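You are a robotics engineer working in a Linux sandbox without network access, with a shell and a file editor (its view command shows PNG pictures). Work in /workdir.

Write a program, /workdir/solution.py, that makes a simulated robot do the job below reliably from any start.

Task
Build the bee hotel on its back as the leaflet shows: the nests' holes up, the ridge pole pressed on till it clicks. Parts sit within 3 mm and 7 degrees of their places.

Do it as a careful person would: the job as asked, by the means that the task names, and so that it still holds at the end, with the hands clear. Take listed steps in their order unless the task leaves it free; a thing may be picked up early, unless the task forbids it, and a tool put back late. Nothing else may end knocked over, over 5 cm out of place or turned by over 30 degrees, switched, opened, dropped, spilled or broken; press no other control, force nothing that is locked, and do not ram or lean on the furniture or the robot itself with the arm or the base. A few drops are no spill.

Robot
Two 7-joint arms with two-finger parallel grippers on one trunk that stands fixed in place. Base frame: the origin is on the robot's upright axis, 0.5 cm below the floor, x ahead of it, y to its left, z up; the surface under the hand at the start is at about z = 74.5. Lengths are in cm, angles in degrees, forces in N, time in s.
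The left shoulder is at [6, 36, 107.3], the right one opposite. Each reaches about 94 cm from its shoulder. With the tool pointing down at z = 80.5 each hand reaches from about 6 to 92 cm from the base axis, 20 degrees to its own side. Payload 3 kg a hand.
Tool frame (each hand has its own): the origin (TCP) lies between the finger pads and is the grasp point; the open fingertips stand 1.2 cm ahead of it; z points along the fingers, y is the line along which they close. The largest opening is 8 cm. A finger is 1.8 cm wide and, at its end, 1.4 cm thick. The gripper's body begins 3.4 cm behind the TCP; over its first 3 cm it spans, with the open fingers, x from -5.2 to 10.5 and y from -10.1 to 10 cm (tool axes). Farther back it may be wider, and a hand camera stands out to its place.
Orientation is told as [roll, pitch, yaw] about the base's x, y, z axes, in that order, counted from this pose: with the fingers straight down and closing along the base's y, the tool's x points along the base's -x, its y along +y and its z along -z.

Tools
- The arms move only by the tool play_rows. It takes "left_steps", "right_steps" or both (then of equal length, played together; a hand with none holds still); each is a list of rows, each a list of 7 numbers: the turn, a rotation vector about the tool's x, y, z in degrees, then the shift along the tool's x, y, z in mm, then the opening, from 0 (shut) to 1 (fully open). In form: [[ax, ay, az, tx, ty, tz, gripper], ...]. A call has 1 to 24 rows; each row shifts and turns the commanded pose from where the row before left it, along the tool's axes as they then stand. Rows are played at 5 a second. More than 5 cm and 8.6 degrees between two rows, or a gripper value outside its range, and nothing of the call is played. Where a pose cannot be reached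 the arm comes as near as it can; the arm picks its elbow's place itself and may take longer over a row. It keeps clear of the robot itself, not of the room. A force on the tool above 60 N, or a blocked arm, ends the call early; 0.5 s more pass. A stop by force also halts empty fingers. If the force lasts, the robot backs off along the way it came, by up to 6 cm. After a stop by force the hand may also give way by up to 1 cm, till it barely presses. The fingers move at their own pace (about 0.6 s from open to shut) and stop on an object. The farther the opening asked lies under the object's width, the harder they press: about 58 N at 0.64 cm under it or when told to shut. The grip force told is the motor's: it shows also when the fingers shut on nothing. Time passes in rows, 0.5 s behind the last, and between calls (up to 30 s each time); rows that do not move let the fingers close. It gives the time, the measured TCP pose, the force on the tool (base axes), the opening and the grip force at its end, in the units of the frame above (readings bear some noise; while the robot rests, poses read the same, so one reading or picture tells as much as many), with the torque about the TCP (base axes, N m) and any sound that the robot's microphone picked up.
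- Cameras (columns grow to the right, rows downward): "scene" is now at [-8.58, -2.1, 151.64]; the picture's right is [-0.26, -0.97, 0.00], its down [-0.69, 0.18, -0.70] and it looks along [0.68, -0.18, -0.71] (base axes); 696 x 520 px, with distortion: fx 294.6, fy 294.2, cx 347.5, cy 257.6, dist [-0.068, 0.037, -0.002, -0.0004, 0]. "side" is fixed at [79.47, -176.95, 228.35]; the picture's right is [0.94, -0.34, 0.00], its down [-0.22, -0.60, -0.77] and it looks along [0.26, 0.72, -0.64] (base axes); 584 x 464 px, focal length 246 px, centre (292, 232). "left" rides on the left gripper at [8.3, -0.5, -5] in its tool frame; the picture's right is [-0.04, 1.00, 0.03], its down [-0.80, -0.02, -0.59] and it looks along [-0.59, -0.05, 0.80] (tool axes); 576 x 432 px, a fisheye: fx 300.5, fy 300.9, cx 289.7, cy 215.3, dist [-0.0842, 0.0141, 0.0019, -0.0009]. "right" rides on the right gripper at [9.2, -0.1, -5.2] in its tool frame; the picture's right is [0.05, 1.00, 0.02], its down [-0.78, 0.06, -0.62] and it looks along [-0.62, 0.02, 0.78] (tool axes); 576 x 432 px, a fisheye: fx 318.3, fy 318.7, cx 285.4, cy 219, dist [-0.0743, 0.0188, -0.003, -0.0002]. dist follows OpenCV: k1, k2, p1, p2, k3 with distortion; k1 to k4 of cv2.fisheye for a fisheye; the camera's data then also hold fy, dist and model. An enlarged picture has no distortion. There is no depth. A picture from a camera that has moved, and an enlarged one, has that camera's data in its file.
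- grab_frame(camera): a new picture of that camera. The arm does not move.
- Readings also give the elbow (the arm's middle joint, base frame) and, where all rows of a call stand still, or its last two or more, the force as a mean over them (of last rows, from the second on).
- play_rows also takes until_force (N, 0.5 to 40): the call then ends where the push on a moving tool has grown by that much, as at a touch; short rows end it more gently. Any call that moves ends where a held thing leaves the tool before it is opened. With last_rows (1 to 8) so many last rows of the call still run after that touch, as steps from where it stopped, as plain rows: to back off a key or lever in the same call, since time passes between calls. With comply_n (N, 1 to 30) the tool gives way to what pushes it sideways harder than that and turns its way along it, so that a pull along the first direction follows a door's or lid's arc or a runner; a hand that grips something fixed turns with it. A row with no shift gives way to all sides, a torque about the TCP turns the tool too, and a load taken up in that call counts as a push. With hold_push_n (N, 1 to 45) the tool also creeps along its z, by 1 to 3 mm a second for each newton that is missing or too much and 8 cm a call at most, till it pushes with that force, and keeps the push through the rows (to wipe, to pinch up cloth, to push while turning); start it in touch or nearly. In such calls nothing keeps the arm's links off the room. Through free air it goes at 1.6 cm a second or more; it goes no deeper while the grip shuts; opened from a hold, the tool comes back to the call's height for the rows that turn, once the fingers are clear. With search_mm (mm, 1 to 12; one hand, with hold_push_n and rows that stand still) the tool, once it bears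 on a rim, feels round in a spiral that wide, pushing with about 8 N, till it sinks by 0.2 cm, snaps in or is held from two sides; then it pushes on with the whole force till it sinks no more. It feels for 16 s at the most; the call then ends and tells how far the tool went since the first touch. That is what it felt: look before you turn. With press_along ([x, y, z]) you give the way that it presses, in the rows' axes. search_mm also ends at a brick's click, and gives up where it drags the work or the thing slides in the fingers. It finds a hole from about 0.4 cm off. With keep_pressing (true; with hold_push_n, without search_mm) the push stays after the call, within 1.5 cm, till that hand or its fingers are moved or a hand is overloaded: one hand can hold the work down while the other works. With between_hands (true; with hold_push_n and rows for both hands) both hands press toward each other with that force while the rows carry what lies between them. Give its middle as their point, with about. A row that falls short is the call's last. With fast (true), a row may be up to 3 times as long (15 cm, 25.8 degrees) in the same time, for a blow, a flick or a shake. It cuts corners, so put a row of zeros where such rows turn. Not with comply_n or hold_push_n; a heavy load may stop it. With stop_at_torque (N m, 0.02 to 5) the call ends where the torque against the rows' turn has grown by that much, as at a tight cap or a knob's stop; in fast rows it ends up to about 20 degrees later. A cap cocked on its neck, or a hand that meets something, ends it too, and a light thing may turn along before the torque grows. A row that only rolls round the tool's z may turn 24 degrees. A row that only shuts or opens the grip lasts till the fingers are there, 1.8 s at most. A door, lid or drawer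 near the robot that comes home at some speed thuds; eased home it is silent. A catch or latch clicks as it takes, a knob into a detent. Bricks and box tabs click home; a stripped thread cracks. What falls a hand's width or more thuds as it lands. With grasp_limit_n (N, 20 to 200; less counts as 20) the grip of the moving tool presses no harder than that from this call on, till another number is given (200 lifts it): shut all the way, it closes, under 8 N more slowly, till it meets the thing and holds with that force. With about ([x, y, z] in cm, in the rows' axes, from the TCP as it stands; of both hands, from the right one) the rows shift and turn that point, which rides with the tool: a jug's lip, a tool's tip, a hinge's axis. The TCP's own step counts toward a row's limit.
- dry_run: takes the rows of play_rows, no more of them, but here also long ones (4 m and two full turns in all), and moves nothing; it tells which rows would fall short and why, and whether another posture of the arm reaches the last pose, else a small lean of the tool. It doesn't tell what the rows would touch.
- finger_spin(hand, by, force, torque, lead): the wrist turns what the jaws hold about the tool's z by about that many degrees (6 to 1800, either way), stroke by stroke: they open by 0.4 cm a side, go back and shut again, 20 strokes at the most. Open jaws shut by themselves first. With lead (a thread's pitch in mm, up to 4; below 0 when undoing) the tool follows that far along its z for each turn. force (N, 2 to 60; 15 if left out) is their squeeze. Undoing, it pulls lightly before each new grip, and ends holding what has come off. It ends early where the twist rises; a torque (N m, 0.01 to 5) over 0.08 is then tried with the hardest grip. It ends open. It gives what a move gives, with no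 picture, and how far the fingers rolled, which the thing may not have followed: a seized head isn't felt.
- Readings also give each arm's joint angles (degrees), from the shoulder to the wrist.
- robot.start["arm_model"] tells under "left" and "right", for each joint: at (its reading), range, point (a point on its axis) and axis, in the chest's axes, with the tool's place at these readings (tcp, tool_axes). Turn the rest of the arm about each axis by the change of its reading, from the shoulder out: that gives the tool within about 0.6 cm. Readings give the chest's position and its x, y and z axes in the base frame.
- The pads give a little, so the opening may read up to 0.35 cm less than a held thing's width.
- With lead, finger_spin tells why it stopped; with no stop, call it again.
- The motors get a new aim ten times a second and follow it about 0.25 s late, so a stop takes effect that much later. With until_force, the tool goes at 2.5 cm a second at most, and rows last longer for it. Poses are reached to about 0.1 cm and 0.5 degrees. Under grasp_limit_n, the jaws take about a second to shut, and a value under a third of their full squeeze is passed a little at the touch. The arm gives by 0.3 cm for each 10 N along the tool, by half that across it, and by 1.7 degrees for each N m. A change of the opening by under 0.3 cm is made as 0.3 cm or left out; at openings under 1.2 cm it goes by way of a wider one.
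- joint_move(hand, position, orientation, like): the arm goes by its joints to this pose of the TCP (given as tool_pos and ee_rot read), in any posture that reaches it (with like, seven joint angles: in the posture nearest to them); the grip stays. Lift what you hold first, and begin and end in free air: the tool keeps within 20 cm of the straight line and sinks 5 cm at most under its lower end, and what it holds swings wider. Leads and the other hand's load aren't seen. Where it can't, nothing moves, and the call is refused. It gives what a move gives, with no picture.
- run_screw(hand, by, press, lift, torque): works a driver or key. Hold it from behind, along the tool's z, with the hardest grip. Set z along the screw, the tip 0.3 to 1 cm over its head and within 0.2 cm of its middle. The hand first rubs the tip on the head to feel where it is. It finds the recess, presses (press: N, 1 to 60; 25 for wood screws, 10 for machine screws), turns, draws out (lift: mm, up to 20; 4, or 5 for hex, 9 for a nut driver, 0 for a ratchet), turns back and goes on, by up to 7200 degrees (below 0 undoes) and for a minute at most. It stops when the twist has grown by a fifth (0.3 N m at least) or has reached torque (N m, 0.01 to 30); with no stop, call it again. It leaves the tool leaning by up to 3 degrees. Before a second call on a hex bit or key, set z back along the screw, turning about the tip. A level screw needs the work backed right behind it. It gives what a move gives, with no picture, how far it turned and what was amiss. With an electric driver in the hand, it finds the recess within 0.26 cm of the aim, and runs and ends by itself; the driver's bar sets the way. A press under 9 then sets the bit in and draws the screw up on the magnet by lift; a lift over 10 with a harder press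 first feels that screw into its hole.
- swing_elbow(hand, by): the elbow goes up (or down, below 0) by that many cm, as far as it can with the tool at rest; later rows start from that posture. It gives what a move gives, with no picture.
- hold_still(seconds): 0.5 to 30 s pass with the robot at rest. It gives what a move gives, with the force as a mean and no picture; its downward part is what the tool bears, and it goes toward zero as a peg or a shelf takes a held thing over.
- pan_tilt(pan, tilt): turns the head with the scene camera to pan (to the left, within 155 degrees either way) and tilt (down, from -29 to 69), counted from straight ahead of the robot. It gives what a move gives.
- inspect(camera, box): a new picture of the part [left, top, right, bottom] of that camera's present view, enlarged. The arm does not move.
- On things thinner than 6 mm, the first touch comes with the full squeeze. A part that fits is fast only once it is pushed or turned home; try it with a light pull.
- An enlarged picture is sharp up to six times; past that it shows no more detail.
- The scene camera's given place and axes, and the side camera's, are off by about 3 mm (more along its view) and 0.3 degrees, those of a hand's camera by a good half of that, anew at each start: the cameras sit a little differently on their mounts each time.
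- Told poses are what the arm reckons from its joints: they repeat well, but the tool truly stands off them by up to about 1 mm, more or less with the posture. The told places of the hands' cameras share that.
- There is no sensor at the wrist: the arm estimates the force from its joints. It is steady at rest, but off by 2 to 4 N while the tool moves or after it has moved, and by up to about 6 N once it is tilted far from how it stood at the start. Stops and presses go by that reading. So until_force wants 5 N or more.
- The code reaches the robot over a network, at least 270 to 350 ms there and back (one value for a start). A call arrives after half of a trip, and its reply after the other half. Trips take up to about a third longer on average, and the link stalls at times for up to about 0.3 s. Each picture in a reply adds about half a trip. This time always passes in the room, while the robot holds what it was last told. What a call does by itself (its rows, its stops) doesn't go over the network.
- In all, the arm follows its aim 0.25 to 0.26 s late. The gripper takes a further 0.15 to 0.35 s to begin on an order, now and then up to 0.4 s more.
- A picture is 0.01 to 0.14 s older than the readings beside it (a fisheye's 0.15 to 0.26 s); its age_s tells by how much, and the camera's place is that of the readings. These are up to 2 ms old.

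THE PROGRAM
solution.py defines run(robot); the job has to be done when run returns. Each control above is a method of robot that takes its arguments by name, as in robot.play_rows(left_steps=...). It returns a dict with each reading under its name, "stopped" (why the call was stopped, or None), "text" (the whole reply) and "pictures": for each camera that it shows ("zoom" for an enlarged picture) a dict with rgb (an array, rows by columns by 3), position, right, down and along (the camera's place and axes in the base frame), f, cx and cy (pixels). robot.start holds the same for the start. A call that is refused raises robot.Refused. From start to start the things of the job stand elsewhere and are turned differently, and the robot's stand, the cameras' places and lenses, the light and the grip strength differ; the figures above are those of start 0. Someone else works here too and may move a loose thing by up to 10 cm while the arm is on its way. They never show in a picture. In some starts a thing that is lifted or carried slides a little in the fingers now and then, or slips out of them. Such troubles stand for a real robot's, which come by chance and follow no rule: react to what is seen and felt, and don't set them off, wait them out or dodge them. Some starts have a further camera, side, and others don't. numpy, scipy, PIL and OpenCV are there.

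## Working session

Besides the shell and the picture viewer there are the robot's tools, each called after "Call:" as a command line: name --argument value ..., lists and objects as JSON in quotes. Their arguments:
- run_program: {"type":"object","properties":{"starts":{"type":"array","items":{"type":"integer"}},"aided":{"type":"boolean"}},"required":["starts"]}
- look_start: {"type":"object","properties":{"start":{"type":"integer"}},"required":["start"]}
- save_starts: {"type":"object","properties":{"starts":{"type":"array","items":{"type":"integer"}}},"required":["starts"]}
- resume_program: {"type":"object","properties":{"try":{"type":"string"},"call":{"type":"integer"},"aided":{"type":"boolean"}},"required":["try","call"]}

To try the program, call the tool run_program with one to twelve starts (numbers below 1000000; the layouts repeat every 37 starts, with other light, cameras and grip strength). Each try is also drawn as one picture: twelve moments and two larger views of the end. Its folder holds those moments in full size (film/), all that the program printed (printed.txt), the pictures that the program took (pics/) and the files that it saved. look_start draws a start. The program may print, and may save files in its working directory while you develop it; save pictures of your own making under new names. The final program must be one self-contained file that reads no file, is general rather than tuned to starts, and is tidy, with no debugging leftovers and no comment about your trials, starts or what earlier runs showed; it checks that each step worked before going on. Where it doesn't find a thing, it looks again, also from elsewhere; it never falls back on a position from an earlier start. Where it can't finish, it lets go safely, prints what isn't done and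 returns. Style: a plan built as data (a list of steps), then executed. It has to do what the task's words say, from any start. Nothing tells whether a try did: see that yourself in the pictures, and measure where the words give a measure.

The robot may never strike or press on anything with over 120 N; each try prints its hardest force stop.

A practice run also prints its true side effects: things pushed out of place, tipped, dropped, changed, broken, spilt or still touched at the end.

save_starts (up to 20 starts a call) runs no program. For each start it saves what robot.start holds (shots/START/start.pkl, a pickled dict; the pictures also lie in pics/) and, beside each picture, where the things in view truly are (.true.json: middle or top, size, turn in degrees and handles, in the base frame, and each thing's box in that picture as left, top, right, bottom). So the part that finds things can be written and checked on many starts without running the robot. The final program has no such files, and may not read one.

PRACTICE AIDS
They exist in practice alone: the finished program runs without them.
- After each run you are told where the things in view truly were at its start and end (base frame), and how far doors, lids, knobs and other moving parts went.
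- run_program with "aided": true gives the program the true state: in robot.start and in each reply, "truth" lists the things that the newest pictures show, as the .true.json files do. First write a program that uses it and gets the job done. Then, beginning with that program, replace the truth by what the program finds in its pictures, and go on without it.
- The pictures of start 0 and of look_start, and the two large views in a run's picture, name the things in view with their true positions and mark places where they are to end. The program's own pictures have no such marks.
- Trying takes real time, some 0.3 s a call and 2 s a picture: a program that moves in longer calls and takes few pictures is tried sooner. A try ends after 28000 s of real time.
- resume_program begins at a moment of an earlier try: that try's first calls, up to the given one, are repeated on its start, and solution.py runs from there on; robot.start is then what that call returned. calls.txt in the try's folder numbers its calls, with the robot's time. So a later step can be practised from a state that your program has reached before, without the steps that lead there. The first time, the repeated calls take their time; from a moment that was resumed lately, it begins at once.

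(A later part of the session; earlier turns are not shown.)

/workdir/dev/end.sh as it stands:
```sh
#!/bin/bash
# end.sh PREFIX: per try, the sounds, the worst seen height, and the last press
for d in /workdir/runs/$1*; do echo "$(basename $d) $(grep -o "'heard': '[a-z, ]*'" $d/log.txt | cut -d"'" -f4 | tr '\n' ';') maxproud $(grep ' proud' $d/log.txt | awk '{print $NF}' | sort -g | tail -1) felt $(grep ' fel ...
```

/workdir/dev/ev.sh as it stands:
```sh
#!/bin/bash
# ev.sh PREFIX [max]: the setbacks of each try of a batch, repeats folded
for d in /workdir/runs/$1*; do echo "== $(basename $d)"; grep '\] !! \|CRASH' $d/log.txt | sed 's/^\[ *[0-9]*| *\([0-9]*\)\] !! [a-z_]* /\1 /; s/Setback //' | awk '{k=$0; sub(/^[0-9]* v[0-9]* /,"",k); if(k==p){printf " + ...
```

Call:
run_program --starts '[396,407,410,413,416,417,419,422,425,428,431,437]'

```text
start 396: the program ran to its end; ended at 1617 s after 691 calls; force stops 0; side effects: none; picture: runs/041_start396/film.png
truly, at the start (base frame, cm): bee hotel shell middle [77.9, -8.1, 76.4], turned -118.0 degrees; slotted divider middle [75.1, 14.0, 76.5], turned -80.0 degrees; slotted divider middle [67.7, 12.7, 76.5], turned 100.0 degrees; slotted divider middle [71.4, 13.3, 76.5], turned 100.0 degrees; slotted divider middle [64.0, 12.0, 76.5], turned -80.0 degrees; drilled log middle [79.0, -27.5, 76.7], turned 61.0 degrees; cane bundle middle [58.0, -42.8, 76.7], turned 170.0 degrees; drilled log middle [71.3, -36.0, 76.7], turned -149.0 degrees; cane bundle middle [82.5, -51.1, 76.7], turned -102.0 degrees; slotted nest block middle [68.8, -27.0, 76.7], turned -49.0 degrees; cane bundle middle [57.5, -9.9, 76.7], turned -140.0 degrees; drilled log middle [86.5, -30.9, 76.7], turned -4.0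 degrees; cane bundle middle [60.5, -32.5, 76.7], turned -69.0 degrees; drilled log middle [61.8, -52.4, 76.7], turned -7.0 degrees; gable block middle [76.9, 31.3, 75.7], turned 47.0 degrees; roof board middle [60.3, 35.4, 78.0], turned 47.0 degrees
truly, at the end (base frame, cm): bee hotel shell middle [60.9, -9.3, 76.4], turned 2.0 degrees; slotted divider middle [61.1, -14.9, 77.1], turned 2.0 degrees; slotted divider middle [60.9, -10.4, 77.1], turned 2.0 degrees; slotted divider middle [58.7, -12.7, 77.1], turned 92.0 degrees; slotted divider middle [63.3, -12.5, 77.1], turned -88.0 degrees; drilled log middle [56.6, -17.4, 78.0], turned 59.0 degrees; cane bundle middle [56.5, -12.7, 78.0], turned 122.0 degrees; drilled log middle [65.8, -17.0, 78.0], turned -147.0 degrees; cane bundle middle [61.1, -17.2, 78.0], turned -117.0 degrees; slotted nest block middle [60.9, -12.7, 78.0], turned -178.0 degrees; cane bundle middle [60.7, -8.1, 78.0], turned -176.0 degrees; drilled log middle [65.5, -8.0, 78.0], turned -119.0 degrees; cane bundle middle [65.6, -12.4, 78.0], turned -118.0 degrees; drilled log middle [56.4, -8.2, 78.0], turned 31.0 degrees; gable block middle [60.7, -3.0, 77.1], turned 2.0 degrees; roof board middle [55.2, -3.0, 78.5], turned 32.0 degrees
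The bee hotel is built.

start 407: the program ran to its end; ended at 1070 s after 460 calls; force stops 0; side effects: none; picture: runs/041_start407/film.png
truly, at the start (base frame, cm): bee hotel shell middle [64.6, -27.9, 77.4], turned 100.0 degrees; slotted divider middle [50.2, 2.4, 77.5], turned 69.0 degrees; slotted divider middle [54.0, 1.0, 77.5], turned 69.0 degrees; slotted divider middle [57.8, -0.5, 77.5], turned 69.0 degrees; slotted divider middle [61.5, -1.9, 77.5], turned 69.0 degrees; drilled log middle [44.5, -64.5, 77.7], turned -57.0 degrees; cane bundle middle [48.8, -13.3, 77.7], turned -7.0 degrees; drilled log middle [44.6, -28.7, 77.7], turned -12.0 degrees; cane bundle middle [73.8, -49.2, 77.7], turned -16.0 degrees; slotted nest block middle [46.7, -46.2, 77.7], turned -14.0 degrees; cane bundle middle [51.3, -36.5, 77.7], turned -16.0 degrees; drilled log middle [58.3, -43.3, 77.7], turned -16.0 degrees; cane bundle middle [55.5, -56.2, 77.7], turned 17.0 degrees; drilled log middle [64.0, -54.0, 77.7], turned -37.0 degrees; gable block middle [80.1, 11.7, 76.7], turned 29.0 degrees; roof board middle [60.9, 16.7, 79.1], turned -119.0 degrees
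truly, at the end (base frame, cm): bee hotel shell middle [65.1, -27.8, 77.4], turned 99.0 degrees; slotted divider middle [70.9, -26.9, 78.1], turned 99.0 degrees; slotted divider middle [66.2, -27.7, 78.1], turned 99.0 degrees; slotted divider middle [69.0, -29.7, 78.1], turned 10.0 degrees; slotted divider middle [68.2, -24.9, 78.1], turned 10.0 degrees; drilled log middle [64.7, -32.9, 79.1], turned 40.0 degrees; cane bundle middle [69.3, -32.0, 79.1], turned 39.0 degrees; drilled log middle [72.4, -21.7, 79.1], turned 41.0 degrees; cane bundle middle [63.9, -28.0, 79.1], turned 42.0 degrees; slotted nest block middle [68.7, -27.4, 79.1], turned -80.0 degrees; cane bundle middle [67.8, -22.6, 79.1], turned 39.0 degrees; drilled log middle [74.0, -31.1, 79.1], turned -172.0 degrees; cane bundle middle [73.2, -26.5, 79.1], turned 100.0 degrees; drilled log middle [63.1, -23.3, 79.1], turned 43.0 degrees; gable block middle [58.5, -29.0, 78.1], turned 99.0 degrees; roof board middle [59.3, -34.8, 79.7], turned -51.0 degrees
The bee hotel is built.

start 410: the program ran to its end; ended at 1305 s after 561 calls; force stops 0; side effects: none; picture: runs/041_start410/film.png
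truly, at the start (base frame, cm): bee hotel shell middle [78.1, -9.4, 77.6], turned 180.0 degrees; slotted divider middle [61.7, 15.1, 77.7], turned 82.0 degrees; slotted divider middle [57.5, 15.6, 77.7], turned 82.0 degrees; slotted divider middle [53.3, 16.2, 77.7], turned 82.0 degrees; slotted divider middle [65.8, 14.5, 77.7], turned 82.0 degrees; drilled log middle [60.7, -17.5, 77.9], turned -1.0 degrees; cane bundle middle [63.1, -30.0, 77.9], turned 145.0 degrees; drilled log middle [53.2, -17.6, 77.9], turned -82.0 degrees; cane bundle middle [57.2, -35.0, 77.9], turned -127.0 degrees; slotted nest block middle [66.0, -39.6, 77.9], turned -42.0 degrees; cane bundle middle [86.3, -28.5, 77.9], turned -115.0 degrees; drilled log middle [57.4, -44.8, 77.9], turned -8.0 degrees; cane bundle middle [72.6, -26.1, 77.9], turned 49.0 degrees; drilled log middle [77.5, -47.0, 77.9], turned 78.0 degrees; gable block middle [78.4, 34.3, 76.8], turned 108.0 degrees; roof board middle [64.9, 35.0, 79.3], turned 101.0 degrees
truly, at the end (base frame, cm): bee hotel shell middle [63.0, -7.5, 77.6], turned 119.0 degrees; slotted divider middle [64.1, -6.9, 78.3], turned 119.0 degrees; slotted divider middle [68.4, -4.5, 78.3], turned 119.0 degrees; slotted divider middle [67.5, -7.9, 78.3], turned 29.0 degrees; slotted divider middle [65.0, -3.5, 78.3], turned 29.0 degrees; drilled log middle [73.1, -7.6, 79.4], turned -122.0 degrees; cane bundle middle [62.0, -8.0, 79.4], turned 15.0 degrees; drilled log middle [68.1, 1.1, 79.4], turned 1.0 degrees; cane bundle middle [70.5, -3.2, 79.4], turned -60.0 degrees; slotted nest block middle [66.3, -5.7, 79.4], turned -61.0 degrees; cane bundle middle [68.7, -10.2, 79.4], turned -151.0 degrees; drilled log middle [59.5, -3.7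, 79.4], turned 60.0 degrees; cane bundle middle [63.8, -1.4, 79.4], turned 118.0 degrees; drilled log middle [64.3, -12.5, 79.4], turned 179.0 degrees; gable block middle [56.9, -10.9, 78.3], turned 120.0 degrees; roof board middle [53.8, -5.7, 79.9], turned 89.0 degrees
The bee hotel is built.

start 413: the program ran to its end; ended at 1464 s after 616 calls; force stops 0; side effects: none; picture: runs/041_start413/film.png
truly, at the start (base frame, cm): bee hotel shell middle [76.2, 7.3, 77.4], turned -98.0 degrees; slotted divider middle [69.7, 29.9, 77.5], turned -68.0 degrees; slotted divider middle [65.9, 28.4, 77.5], turned 112.0 degrees; slotted divider middle [62.2, 26.8, 77.5], turned 112.0 degrees; slotted divider middle [58.5, 25.3, 77.5], turned -68.0 degrees; drilled log middle [60.0, 1.3, 77.7], turned -69.0 degrees; cane bundle middle [80.7, -12.4, 77.7], turned 149.0 degrees; drilled log middle [65.6, -21.3, 77.7], turned -63.0 degrees; cane bundle middle [80.8, -21.8, 77.7], turned -96.0 degrees; slotted nest block middle [73.5, -30.6, 77.7], turned -107.0 degrees; cane bundle middle [70.4, -12.5, 77.7], turned 107.0 degrees; drilled log middle [90.2, -10.0, 77.7], turned -115.0 degrees; cane bundle middle [72.9, -39.2, 77.7], turned 41.0 degrees; drilled log middle [64.0, -8.8, 77.7], turned 68.0 degrees; gable block middle [81.4, 49.6, 76.7], turned 64.0 degrees; roof board middle [52.0, 47.8, 79.1], turned 95.0 degrees
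truly, at the end (base frame, cm): bee hotel shell middle [69.0, 6.5, 77.4], turned -37.0 degrees; slotted divider middle [65.4, 1.7, 78.1], turned -37.0 degrees; slotted divider middle [68.3, 5.5, 78.1], turned 143.0 degrees; slotted divider middle [65.0, 5.1, 78.1], turned 53.0 degrees; slotted divider middle [68.8, 2.1, 78.1], turned -127.0 degrees; drilled log middle [67.8, -3.2, 79.1], turned -123.0 degrees; cane bundle middle [69.8, 7.3, 79.1], turned 86.0 degrees; drilled log middle [66.0, 10.5, 79.1], turned -9.0 degrees; cane bundle middle [63.1, 6.5, 79.1], turned -141.0 degrees; slotted nest block middle [67.0, 3.6, 79.1], turned -38.0 degrees; cane bundle middle [70.7, 0.7, 79.1], turned 38.0 degrees; drilled log middle [73.8, 4.5, 79.1], turned -130.0 degrees; cane bundle middle [63.9, -0.1, 79.1], turned -37.0 degrees; drilled log middle [60.2, 2.7, 79.1], turned 22.0 degrees; gable block middle [73.0, 11.8, 78.1], turned -37.0 degrees; roof board middle [68.5, 15.5, 79.7], turned 173.0 degrees
The bee hotel is built.

start 416: the program ran to its end; ended at 1158 s after 512 calls; force stops 0; side effects: none; picture: runs/041_start416/film.png
truly, at the start (base frame, cm): bee hotel shell middle [70.6, -21.8, 76.5], turned -115.0 degrees; slotted divider middle [65.2, 0.6, 76.6], turned 74.0 degrees; slotted divider middle [57.9, 2.6, 76.6], turned 74.0 degrees; slotted divider middle [61.5, 1.6, 76.6], turned 74.0 degrees; slotted divider middle [54.2, 3.6, 76.6], turned 74.0 degrees; drilled log middle [65.7, -39.9, 76.8], turned -59.0 degrees; cane bundle middle [64.9, -65.2, 76.8], turned -23.0 degrees; drilled log middle [53.0, -52.6, 76.8], turned -53.0 degrees; cane bundle middle [73.0, -56.0, 76.8], turned -170.0 degrees; slotted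 nest block middle [53.8, -70.5, 76.8], turned 27.0 degrees; cane bundle middle [46.8, -30.4, 76.8], turned -74.0 degrees; drilled log middle [52.2, -36.1, 76.8], turned 95.0 degrees; cane bundle middle [67.6, -46.4, 76.8], turned 96.0 degrees; drilled log middle [75.5, -42.6, 76.8], turned -178.0 degrees; gable block middle [75.1, 12.1, 75.9], turned 92.0 degrees; roof board middle [54.1, 19.5, 78.1], turned 107.0 degrees
truly, at the end (base frame, cm): bee hotel shell middle [70.5, -21.7, 76.5], turned -114.0 degrees; slotted divider middle [69.5, -21.3, 77.2], turned 66.0 degrees; slotted divider middle [65.4, -19.5, 77.2], turned 66.0 degrees; slotted divider middle [66.5, -22.4, 77.2], turned -24.0 degrees; slotted divider middle [68.3, -18.3, 77.2], turned -24.0 degrees; drilled log middle [65.2, -14.5, 78.2], turned -48.0 degrees; cane bundle middle [63.2, -18.5, 78.2], turned -174.0 degrees; drilled log middle [73.4, -18.1, 78.2], turned -140.0 degrees; cane bundle middle [69.3, -16.3, 78.2], turned 124.0 degrees; slotted nest block middle [67.5, -20.3, 78.2], turned 66.0 degrees; cane bundle middle [65.7, -24.5, 78.2], turned -143.0 degrees; drilled log middle [61.5, -22.7, 78.2], turned 3.0 degrees; cane bundle middle [71.4, -22.1, 78.2], turned -35.0 degrees; drilled log middle [69.8, -26.4, 78.2], turned -170.0 degrees; gable block middle [76.2, -24.2, 77.2], turned -114.0 degrees; roof board middle [74.2, -29.3, 78.7], turned 36.0 degrees
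The bee hotel is built.

start 417: the program ran to its end; ended at 1194 s after 535 calls; force stops 0; side effects: none; picture: runs/041_start417/film.png
truly, at the start (base frame, cm): bee hotel shell middle [71.7, -14.0, 77.4], turned -8.0 degrees; slotted divider middle [74.7, 11.5, 77.5], turned 85.0 degrees; slotted divider middle [70.7, 11.9, 77.5], turned 85.0 degrees; slotted divider middle [66.6, 12.2, 77.5], turned 85.0 degrees; slotted divider middle [62.6, 12.6, 77.5], turned 85.0 degrees; drilled log middle [66.1, -32.1, 77.7], turned 166.0 degrees; cane bundle middle [83.7, -42.4, 77.7], turned -135.0 degrees; drilled log middle [51.1, -37.0, 77.7], turned -133.0 degrees; cane bundle middle [42.8, -39.2, 77.7], turned 170.0 degrees; slotted nest block middle [48.9, -8.6, 77.7], turned 174.0 degrees; cane bundle middle [57.5, -47.5, 77.7], turned 84.0 degrees; drilled log middle [47.8, -17.1, 77.7], turned -141.0 degrees; cane bundle middle [67.7, -56.0, 77.7], turned 134.0 degrees; drilled log middle [52.1, -30.0, 77.7], turned -33.0 degrees; gable block middle [90.8, 17.6, 76.7], turned 47.0 degrees; roof board middle [64.9, 28.7, 79.1], turned 104.0 degrees
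truly, at the end (base frame, cm): bee hotel shell middle [61.8, -8.0, 77.4], turned -8.0 degrees; slotted divider middle [60.9, -13.9, 78.1], turned 172.0 degrees; slotted divider middle [61.6, -9.2, 78.1], turned 172.0 degrees; slotted divider middle [58.8, -11.2, 78.1], turned 82.0 degrees; slotted divider middle [63.6, -11.9, 78.1], turned 82.0 degrees; drilled log middle [66.6, -7.4, 79.1], turned 114.0 degrees; cane bundle middle [56.5, -10.9, 79.1], turned -142.0 degrees; drilled log middle [57.3, -6.0, 79.1], turned -130.0 degrees; cane bundle middle [66.0, -12.2, 79.1], turned 114.0 degrees; slotted nest block middle [61.3, -11.6, 79.1], turned 172.0 degrees; cane bundle middle [61.9, -6.9, 79.1], turned 48.0 degrees; drilled log middle [55.7, -15.7, 79.1], turned -157.0 degrees; cane bundle middle [60.6, -16.2, 79.1], turned 115.0 degrees; drilled log middle [65.3, -17.0, 79.1], turned -39.0 degrees; gable block middle [62.7, -1.3, 78.1], turned -8.0 degrees; roof board middle [68.6, -2.0, 79.7], turned 142.0 degrees
The bee hotel is built.

start 419: the program ran to its end; ended at 1088 s after 468 calls; force stops 0; side effects: none; picture: runs/041_start419/film.png
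truly, at the start (base frame, cm): bee hotel shell middle [75.2, -4.9, 76.8], turned -177.0 degrees; slotted divider middle [61.3, 19.8, 76.9], turned -75.0 degrees; slotted divider middle [57.7, 18.8, 76.9], turned 105.0 degrees; slotted divider middle [54.0, 17.9, 76.9], turned -75.0 degrees; slotted divider middle [64.9, 20.8, 76.9], turned 105.0 degrees; drilled log middle [62.4, -25.0, 77.1], turned 27.0 degrees; cane bundle middle [55.3, -10.4, 77.1], turned 83.0 degrees; drilled log middle [82.2, -29.1, 77.1], turned -18.0 degrees; cane bundle middle [60.6, -41.6, 77.1], turned -67.0 degrees; slotted nest block middle [57.3, -31.8, 77.1], turned 50.0 degrees; cane bundle middle [71.8, -26.6, 77.1], turned 120.0 degrees; drilled log middle [74.8, -53.3, 77.1], turned -106.0 degrees; cane bundle middle [79.6, -43.0, 77.1], turned 179.0 degrees; drilled log middle [68.9, -38.3, 77.1], turned -27.0 degrees; gable block middle [81.3, 24.0, 76.1], turned 159.0 degrees; roof board middle [54.6, 35.0, 78.3], turned 92.0 degrees
truly, at the end (base frame, cm): bee hotel shell middle [64.4, 0.4, 76.8], turned 93.0 degrees; slotted divider middle [65.5, 0.4, 77.4], turned -87.0 degrees; slotted divider middle [67.8, -1.7, 77.4], turned -176.0 degrees; slotted divider middle [67.5, 2.8, 77.4], turned -177.0 degrees; drilled log middle [72.3, -3.6, 78.4], turned 92.0 degrees; cane bundle middle [67.3, 5.0, 78.4], turned 153.0 degrees; drilled log middle [71.9, 5.2, 78.4], turned 34.0 degrees; cane bundle middle [67.9, -3.9, 78.4], turned -26.0 degrees; slotted nest block middle [67.6, 0.6, 78.4], turned 93.0 degrees; cane bundle middle [63.3, 0.2, 78.4], turned -28.0 degrees; drilled log middle [63.4, -4.3, 78.4], turned -28.0 degrees; cane bundle middle [72.2, 0.8, 78.4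], turned 63.0 degrees; drilled log middle [63.0, 4.7, 78.4], turned 34.0 degrees; gable block middle [58.1, 0.0, 77.4], turned 94.0 degrees; roof board middle [58.3, -5.5, 78.9], turned 124.0 degrees; roof board middle [57.6, 5.5, 78.9], turned 63.0 degrees
The bee hotel is built.

start 422: the program ran to its end; ended at 1061 s after 474 calls; force stops 0; side effects: none; picture: runs/041_start422/film.png
truly, at the start (base frame, cm): bee hotel shell middle [70.1, -10.2, 77.8], turned -67.0 degrees; slotted divider middle [58.3, 14.5, 77.9], turned 114.0 degrees; slotted divider middle [51.0, 11.2, 77.9], turned -66.0 degrees; slotted divider middle [62.0, 16.2, 77.9], turned -66.0 degrees; slotted divider middle [54.7, 12.9, 77.9], turned 114.0 degrees; drilled log middle [86.9, -25.2, 78.1], turned -149.0 degrees; cane bundle middle [61.7, -51.4, 78.1], turned -62.0 degrees; drilled log middle [79.5, -42.1, 78.1], turned 158.0 degrees; cane bundle middle [62.8, -27.7, 78.1], turned -147.0 degrees; slotted nest block middle [59.1, -35.6, 78.1], turned -52.0 degrees; cane bundle middle [75.1, -51.4, 78.1], turned 80.0 degrees; drilled log middle [66.7, -34.8, 78.1], turned -160.0 degrees; cane bundle middle [72.3, -32.9, 78.1], turned 129.0 degrees; drilled log middle [55.4, -18.1, 78.1], turned 0.0 degrees; gable block middle [70.9, 15.8, 77.0], turned 107.0 degrees; roof board middle [50.8, 32.9, 79.4], turned 93.0 degrees
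truly, at the end (base frame, cm): bee hotel shell middle [65.5, -4.0, 77.8], turned -7.0 degrees; slotted divider middle [65.4, -5.2, 78.5], turned -7.0 degrees; slotted divider middle [64.8, -10.0, 78.5], turned 173.0 degrees; slotted divider middle [62.7, -7.2, 78.5], turned -97.0 degrees; slotted divider middle [67.5, -7.8, 78.5], turned 83.0 degrees; drilled log middle [70.4, -3.4, 79.5], turned 84.0 degrees; cane bundle middle [60.3, -6.9, 79.5], turned -65.0 degrees; drilled log middle [61.0, -2.3, 79.5], turned 173.0 degrees; cane bundle middle [69.9, -8.1, 79.5], turned 174.0 degrees; slotted nest block middle [65.1, -7.6, 79.5], turned 174.0 degrees; cane bundle middle [64.4, -12.4, 79.5], turned 53.0 degrees; drilled log middle [69.3, -13.0, 79.5], turned -155.0 degrees; cane bundle middle [65.6, -2.8, 79.5], turned 129.0 degrees; drilled log middle [59.7, -11.7, 79.5], turned -5.0 degrees; gable block middle [66.3, 2.7, 78.5], turned -8.0 degrees; roof board middle [60.6, 3.6, 80.0], turned 23.0 degrees
The bee hotel is built.

start 425: the program ran to its end; ended at 1520 s after 656 calls; force stops 0; side effects: none; picture: runs/041_start425/film.png
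truly, at the start (base frame, cm): bee hotel shell middle [78.5, 5.9, 75.9], turned -87.0 degrees; slotted divider middle [64.8, 27.8, 76.0], turned 99.0 degrees; slotted divider middle [68.6, 28.4, 76.0], turned 99.0 degrees; slotted divider middle [57.4, 26.5, 76.0], turned 99.0 degrees; slotted divider middle [61.1, 27.1, 76.0], turned 99.0 degrees; drilled log middle [86.0, -14.6, 76.2], turned 131.0 degrees; cane bundle middle [81.1, -18.6, 76.2], turned -151.0 degrees; drilled log middle [67.6, -7.2, 76.2], turned 178.0 degrees; cane bundle middle [58.0, 14.1, 76.2], turned 0.0 degrees; slotted nest block middle [90.1, -24.7, 76.2], turned -106.0 degrees; cane bundle middle [80.7, -9.5, 76.2], turned -32.0 degrees; drilled log middle [68.2, -21.9, 76.2], turned 99.0 degrees; cane bundle middle [82.4, -34.0, 76.2], turned -69.0 degrees; drilled log middle [63.6, -31.0, 76.2], turned 98.0 degrees; gable block middle [75.1, 45.1, 75.2], turned 30.0 degrees; roof board middle [60.3, 42.1, 77.4], turned 94.0 degrees
truly, at the end (base frame, cm): bee hotel shell middle [65.5, 2.7, 75.9], turned 2.0 degrees; slotted divider middle [65.5, 1.7, 76.5], turned -178.0 degrees; slotted divider middle [65.7, -2.8, 76.5], turned -178.0 degrees; slotted divider middle [63.3, -0.6, 76.5], turned 92.0 degrees; drilled log middle [69.8, 4.1, 77.5], turned -171.0 degrees; cane bundle middle [61.2, -0.6, 77.5], turned -177.0 degrees; drilled log middle [61.2, -5.1, 77.5], turned -176.0 degrees; cane bundle middle [70.1, -0.4, 77.5], turned 1.0 degrees; slotted nest block middle [65.6, -0.5, 77.5], turned 2.0 degrees; cane bundle middle [65.5, 3.8, 77.5], turned -55.0 degrees; drilled log middle [70.3, -5.0, 77.5], turned 121.0 degrees; cane bundle middle [65.7, -5.1, 77.5], turned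 -120.0 degrees; drilled log middle [60.8, 3.8, 77.5], turned 126.0 degrees; gable block middle [65.3, 9.1, 76.5], turned 2.0 degrees; roof board middle [59.8, 9.0, 78.0], turned 32.0 degrees; roof board middle [70.8, 9.4, 78.0], turned 152.0 degrees
The bee hotel is built.

start 428: the program ran to its end; ended at 1133 s after 496 calls; force stops 0; side effects: none; picture: runs/041_start428/film.png
truly, at the start (base frame, cm): bee hotel shell middle [69.5, -28.4, 76.6], turned -84.0 degrees; slotted divider middle [58.8, -2.4, 76.7], turned 89.0 degrees; slotted divider middle [55.0, -2.4, 76.7], turned 89.0 degrees; slotted divider middle [51.3, -2.3, 76.7], turned 89.0 degrees; slotted divider middle [62.5, -2.5, 76.7], turned 89.0 degrees; drilled log middle [51.0, -21.0, 76.8], turned -165.0 degrees; cane bundle middle [61.0, -50.6, 76.8], turned -6.0 degrees; drilled log middle [50.5, -57.2, 76.8], turned 176.0 degrees; cane bundle middle [50.7, -37.0, 76.8], turned -100.0 degrees; slotted nest block middle [54.0, -43.2, 76.8], turned 112.0 degrees; cane bundle middle [74.3, -49.8, 76.8], turned 159.0 degrees; drilled log middle [66.3, -55.2, 76.8], turned -89.0 degrees; cane bundle middle [49.0, -31.3, 76.8], turned -90.0 degrees; drilled log middle [61.8, -41.8, 76.8], turned 103.0 degrees; gable block middle [73.8, -8.7, 75.9], turned -163.0 degrees; roof board middle [54.5, 14.8, 78.1], turned 81.0 degrees
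truly, at the end (base frame, cm): bee hotel shell middle [67.1, -27.0, 76.6], turned -83.0 degrees; slotted divider middle [66.1, -27.1, 77.2], turned 97.0 degrees; slotted divider middle [61.6, -27.7, 77.2], turned 97.0 degrees; slotted divider middle [63.6, -25.2, 77.2], turned 7.0 degrees; slotted divider middle [64.2, -29.7, 77.2], turned 7.0 degrees; drilled log middle [59.0, -23.5, 78.1], turned -111.0 degrees; cane bundle middle [63.4, -23.0, 78.1], turned -23.0 degrees; drilled log middle [67.9, -22.4, 78.1], turned 128.0 degrees; cane bundle middle [68.3, -26.9, 78.1], turned 153.0 degrees; slotted nest block middle [63.9, -27.5, 78.1], turned 98.0 degrees; cane bundle middle [59.5, -27.9, 78.1], turned 103.0 degrees; drilled log middle [68.8, -31.2, 78.1], turned 157.0 degrees; cane bundle middle [64.3, -31.9, 78.1], turned -142.0 degrees; drilled log middle [60.0, -32.4, 78.1], turned 38.0 degrees; gable block middle [73.3, -26.3, 77.2], turned -83.0 degrees; roof board middle [72.8, -20.8, 78.7], turned 127.0 degrees
The bee hotel is built.

start 431: the program ran to its end; ended at 1329 s after 587 calls; force stops 0; side effects: none; picture: runs/041_start431/film.png
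truly, at the start (base frame, cm): bee hotel shell middle [70.4, -2.0, 76.4], turned -106.0 degrees; slotted divider middle [64.6, 20.7, 76.5], turned -85.0 degrees; slotted divider middle [60.8, 20.3, 76.5], turned 95.0 degrees; slotted divider middle [56.9, 20.0, 76.5], turned -85.0 degrees; slotted divider middle [68.4, 21.1, 76.5], turned 95.0 degrees; drilled log middle [50.7, -34.0, 76.7], turned -93.0 degrees; cane bundle middle [71.8, -46.6, 76.7], turned -146.0 degrees; drilled log middle [57.1, -19.7, 76.7], turned -143.0 degrees; cane bundle middle [56.1, -32.5, 76.7], turned -136.0 degrees; slotted nest block middle [75.8, -24.9, 76.7], turned 99.0 degrees; cane bundle middle [68.9, -38.8, 76.7], turned 70.0 degrees; drilled log middle [49.9, -11.2, 76.7], turned 56.0 degrees; cane bundle middle [47.7, -22.3, 76.7], turned 15.0 degrees; drilled log middle [65.4, -28.5, 76.7], turned 13.0 degrees; gable block middle [81.5, 33.9, 75.7], turned -179.0 degrees; roof board middle [65.4, 37.9, 78.0], turned 89.0 degrees
truly, at the end (base frame, cm): bee hotel shell middle [60.3, -0.1, 76.4], turned -105.0 degrees; slotted divider middle [54.9, 1.4, 77.0], turned -105.0 degrees; slotted divider middle [59.3, 0.2, 77.0], turned 75.0 degrees; slotted divider middle [56.5, -1.4, 77.0], turned -16.0 degrees; slotted divider middle [57.7, 3.0, 77.0], turned 164.0 degrees; drilled log middle [62.7, 4.0, 78.0], turned 165.0 degrees; cane bundle middle [52.8, 2.0, 78.0], turned 106.0 degrees; drilled log middle [51.6, -2.3, 78.0], turned 76.0 degrees; cane bundle middle [61.4, -0.4, 78.0], turned 165.0 degrees; slotted nest block middle [57.1, 0.9, 78.0], turned -106.0 degrees; cane bundle middle [58.3, 5.1, 78.0], turned 15.0 degrees; drilled log middle [53.9, 6.5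, 78.0], turned 18.0 degrees; cane bundle middle [55.9, -3.7, 78.0], turned -75.0 degrees; drilled log middle [60.4, -4.8, 78.0], turned 16.0 degrees; gable block middle [66.5, -1.7, 77.0], turned -105.0 degrees; roof board middle [65.2, -7.2, 78.5], turned 45.0 degrees
The bee hotel is built.

start 437: the program ran to its end; ended at 1160 s after 509 calls; force stops 0; side effects: none; picture: runs/041_start437/film.png
truly, at the start (base frame, cm): bee hotel shell middle [60.3, -13.7, 76.9], turned -178.0 degrees; slotted divider middle [59.7, 24.0, 77.0], turned 170.0 degrees; slotted divider middle [60.4, 28.1, 77.0], turned 170.0 degrees; slotted divider middle [61.1, 32.3, 77.0], turned 170.0 degrees; slotted divider middle [61.8, 36.4, 77.0], turned 170.0 degrees; drilled log middle [53.2, -40.3, 77.2], turned 0.0 degrees; cane bundle middle [74.1, -57.5, 77.2], turned 8.0 degrees; drilled log middle [78.7, -18.9, 77.2], turned 142.0 degrees; cane bundle middle [81.9, -41.2, 77.2], turned 134.0 degrees; slotted nest block middle [47.8, -43.0, 77.2], turned -162.0 degrees; cane bundle middle [56.9, -52.8, 77.2], turned 67.0 degrees; drilled log middle [49.2, -53.0, 77.2], turned -13.0 degrees; cane bundle middle [68.2, -39.8, 77.2], turned 8.0 degrees; drilled log middle [61.9, -37.4, 77.2], turned -92.0 degrees; gable block middle [76.5, 19.5, 76.2], turned 177.0 degrees; roof board middle [66.9, 10.7, 78.6], turned -11.0 degrees
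truly, at the end (base frame, cm): bee hotel shell middle [60.4, -13.6, 76.9], turned -179.0 degrees; slotted divider middle [60.4, -12.5, 77.6], turned -179.0 degrees; slotted divider middle [60.3, -7.4, 77.6], turned -179.0 degrees; slotted divider middle [57.8, -10.0, 77.6], turned 91.0 degrees; slotted divider middle [62.9, -9.9, 77.6], turned 91.0 degrees; drilled log middle [55.3, -15.1, 78.7], turned -57.0 degrees; cane bundle middle [60.1, -4.9, 78.7], turned -50.0 degrees; drilled log middle [65.2, -4.9, 78.7], turned 60.0 degrees; cane bundle middle [60.3, -14.9, 78.7], turned 134.0 degrees; slotted nest block middle [60.4, -10.0, 78.7], turned -179.0 degrees; cane bundle middle [65.4, -10.0, 78.7], turned -100.0 degrees; drilled log middle [65.5, -14.9, 78.7], turned 121.0 degrees; cane bundle middle [55.2, -10.0, 78.7], turned -173.0 degrees; drilled log middle [55.3, -5.1, 78.7], turned 60.0 degrees; gable block middle [60.6, -20.7, 77.6], turned -179.0 degrees; roof board middle [66.7, -20.7, 79.3], turned -149.0 degrees
The bee hotel is built.
```

```bash
cd /workdir; ls; cat dev/build.sh; dev/ev.sh 041 2>&1 | tail -60; dev/end.sh 041 2>&1 | tail -40
```

```text
__pycache__
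dev
pics
runs
shots
solution.py
src
start0
#!/bin/bash
# build.sh [extra files...] : concatenates src + extras into solution.py
cd /workdir; cat src/[a-z]_*.py "$@" > solution.py; python3 -m py_compile solution.py && wc -l solution.py
== 041_start396
141 v24 Lost the cane bundle is not where it should be
400 v49 Lost the white divider slipped out of the fingers
734 v94 Lost the cane bundle slipped out of the fingers
1075 v138 Lost the drilled log slipped out of the fingers
== 041_start407

== 041_start410

== 041_start413
776 v92 Lost the drilled log slipped out of the fingers +v110
== 041_start416
552 v74 Lost the cane bundle slipped out of the fingers
== 041_start417
786 v101 Lost the gable block is not where it should be
== 041_start419

== 041_start422

== 041_start425
458 v64 Lost the nest block slipped out of the fingers
558 v76 Lost the cane bundle is not where it should be
949 v114 Lost the drilled log is not where it should be
1060 v129 Lost the drilled log slipped out of the fingers
== 041_start428

== 041_start431
440 v65 Lost the nest block slipped out of the fingers
867 v108 Lost the drilled log slipped out of the fingers
1060 v131 Lost the roof board slipped out of the fingers
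== 041_start437
477 v69 Lost the cane bundle is not where it should be
041_start396 snap; maxproud 0.06 felt 0.09  {'until_force': 8.0} ( F [-0.6 -0.7  0.6]  real 3423
041_start407 snap; maxproud 0.08 felt 0.16  {'until_force': 8.0} ( F [-1.   0.9  4.1]  real 1868
041_start410 snap; maxproud 0.19 felt -0.03  {'hold_push_n': 35} ( F [-9.   8.5 35. ]  real 2653
041_start413 snap; maxproud 0.26 felt -0.07 0.01  {'until_force': 8.0} ( F [ 2.6  1.1 -0.9]  real 2488
041_start416 snap; maxproud 0.15 felt 0.06  {'until_force': 8.0} ( F [ 0.2 -0.6  0.6]  real 2315
041_start417 snap; maxproud 0.05 felt 0.17  {'hold_push_n': 35} ( F [-8.9  7.1 34.7]  real 2472
041_start419 snap; maxproud 0.03 felt 0.09  {'hold_push_n': 20} ( F [-3.6 -3.8 21. ]  real 2045
041_start422 snap; maxproud 0.07 felt 0.07  {'hold_push_n': 20} ( F [-4.7  3.1 19.8]  real 2315
041_start425 snap; maxproud 0.37 felt -0.01 0.06  {'hold_push_n': 20} ( F [-2.7 -0.5 19.7]  real 2779
041_start428 snap; maxproud 0.04 felt 0.03  {'hold_push_n': 45} ( F [-6.4 -2.5 45.1]  real 2525
041_start431 snap; maxproud 0.04 felt 0.03  {'hold_push_n': 20} ( F [-2.  -3.2 19.6]  real 2411
041_start437 snap; maxproud 0.05 felt 0.01  {'until_force': 8.0} ( F [1.6 0.6 0.1]  real 1860
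```

```bash
cd /workdir; wc -l src/*.py; diff -r src /tmp/src_041 && echo same
```

```text
   102 src/a_geometry.py
   401 src/b_models.py
   295 src/c_vision.py
   214 src/d_arm.py
   251 src/e_bench.py
    81 src/f_routes.py
   371 src/g_planner.py
   225 src/h_scout.py
   333 src/i_builder.py
  2273 total
same
```

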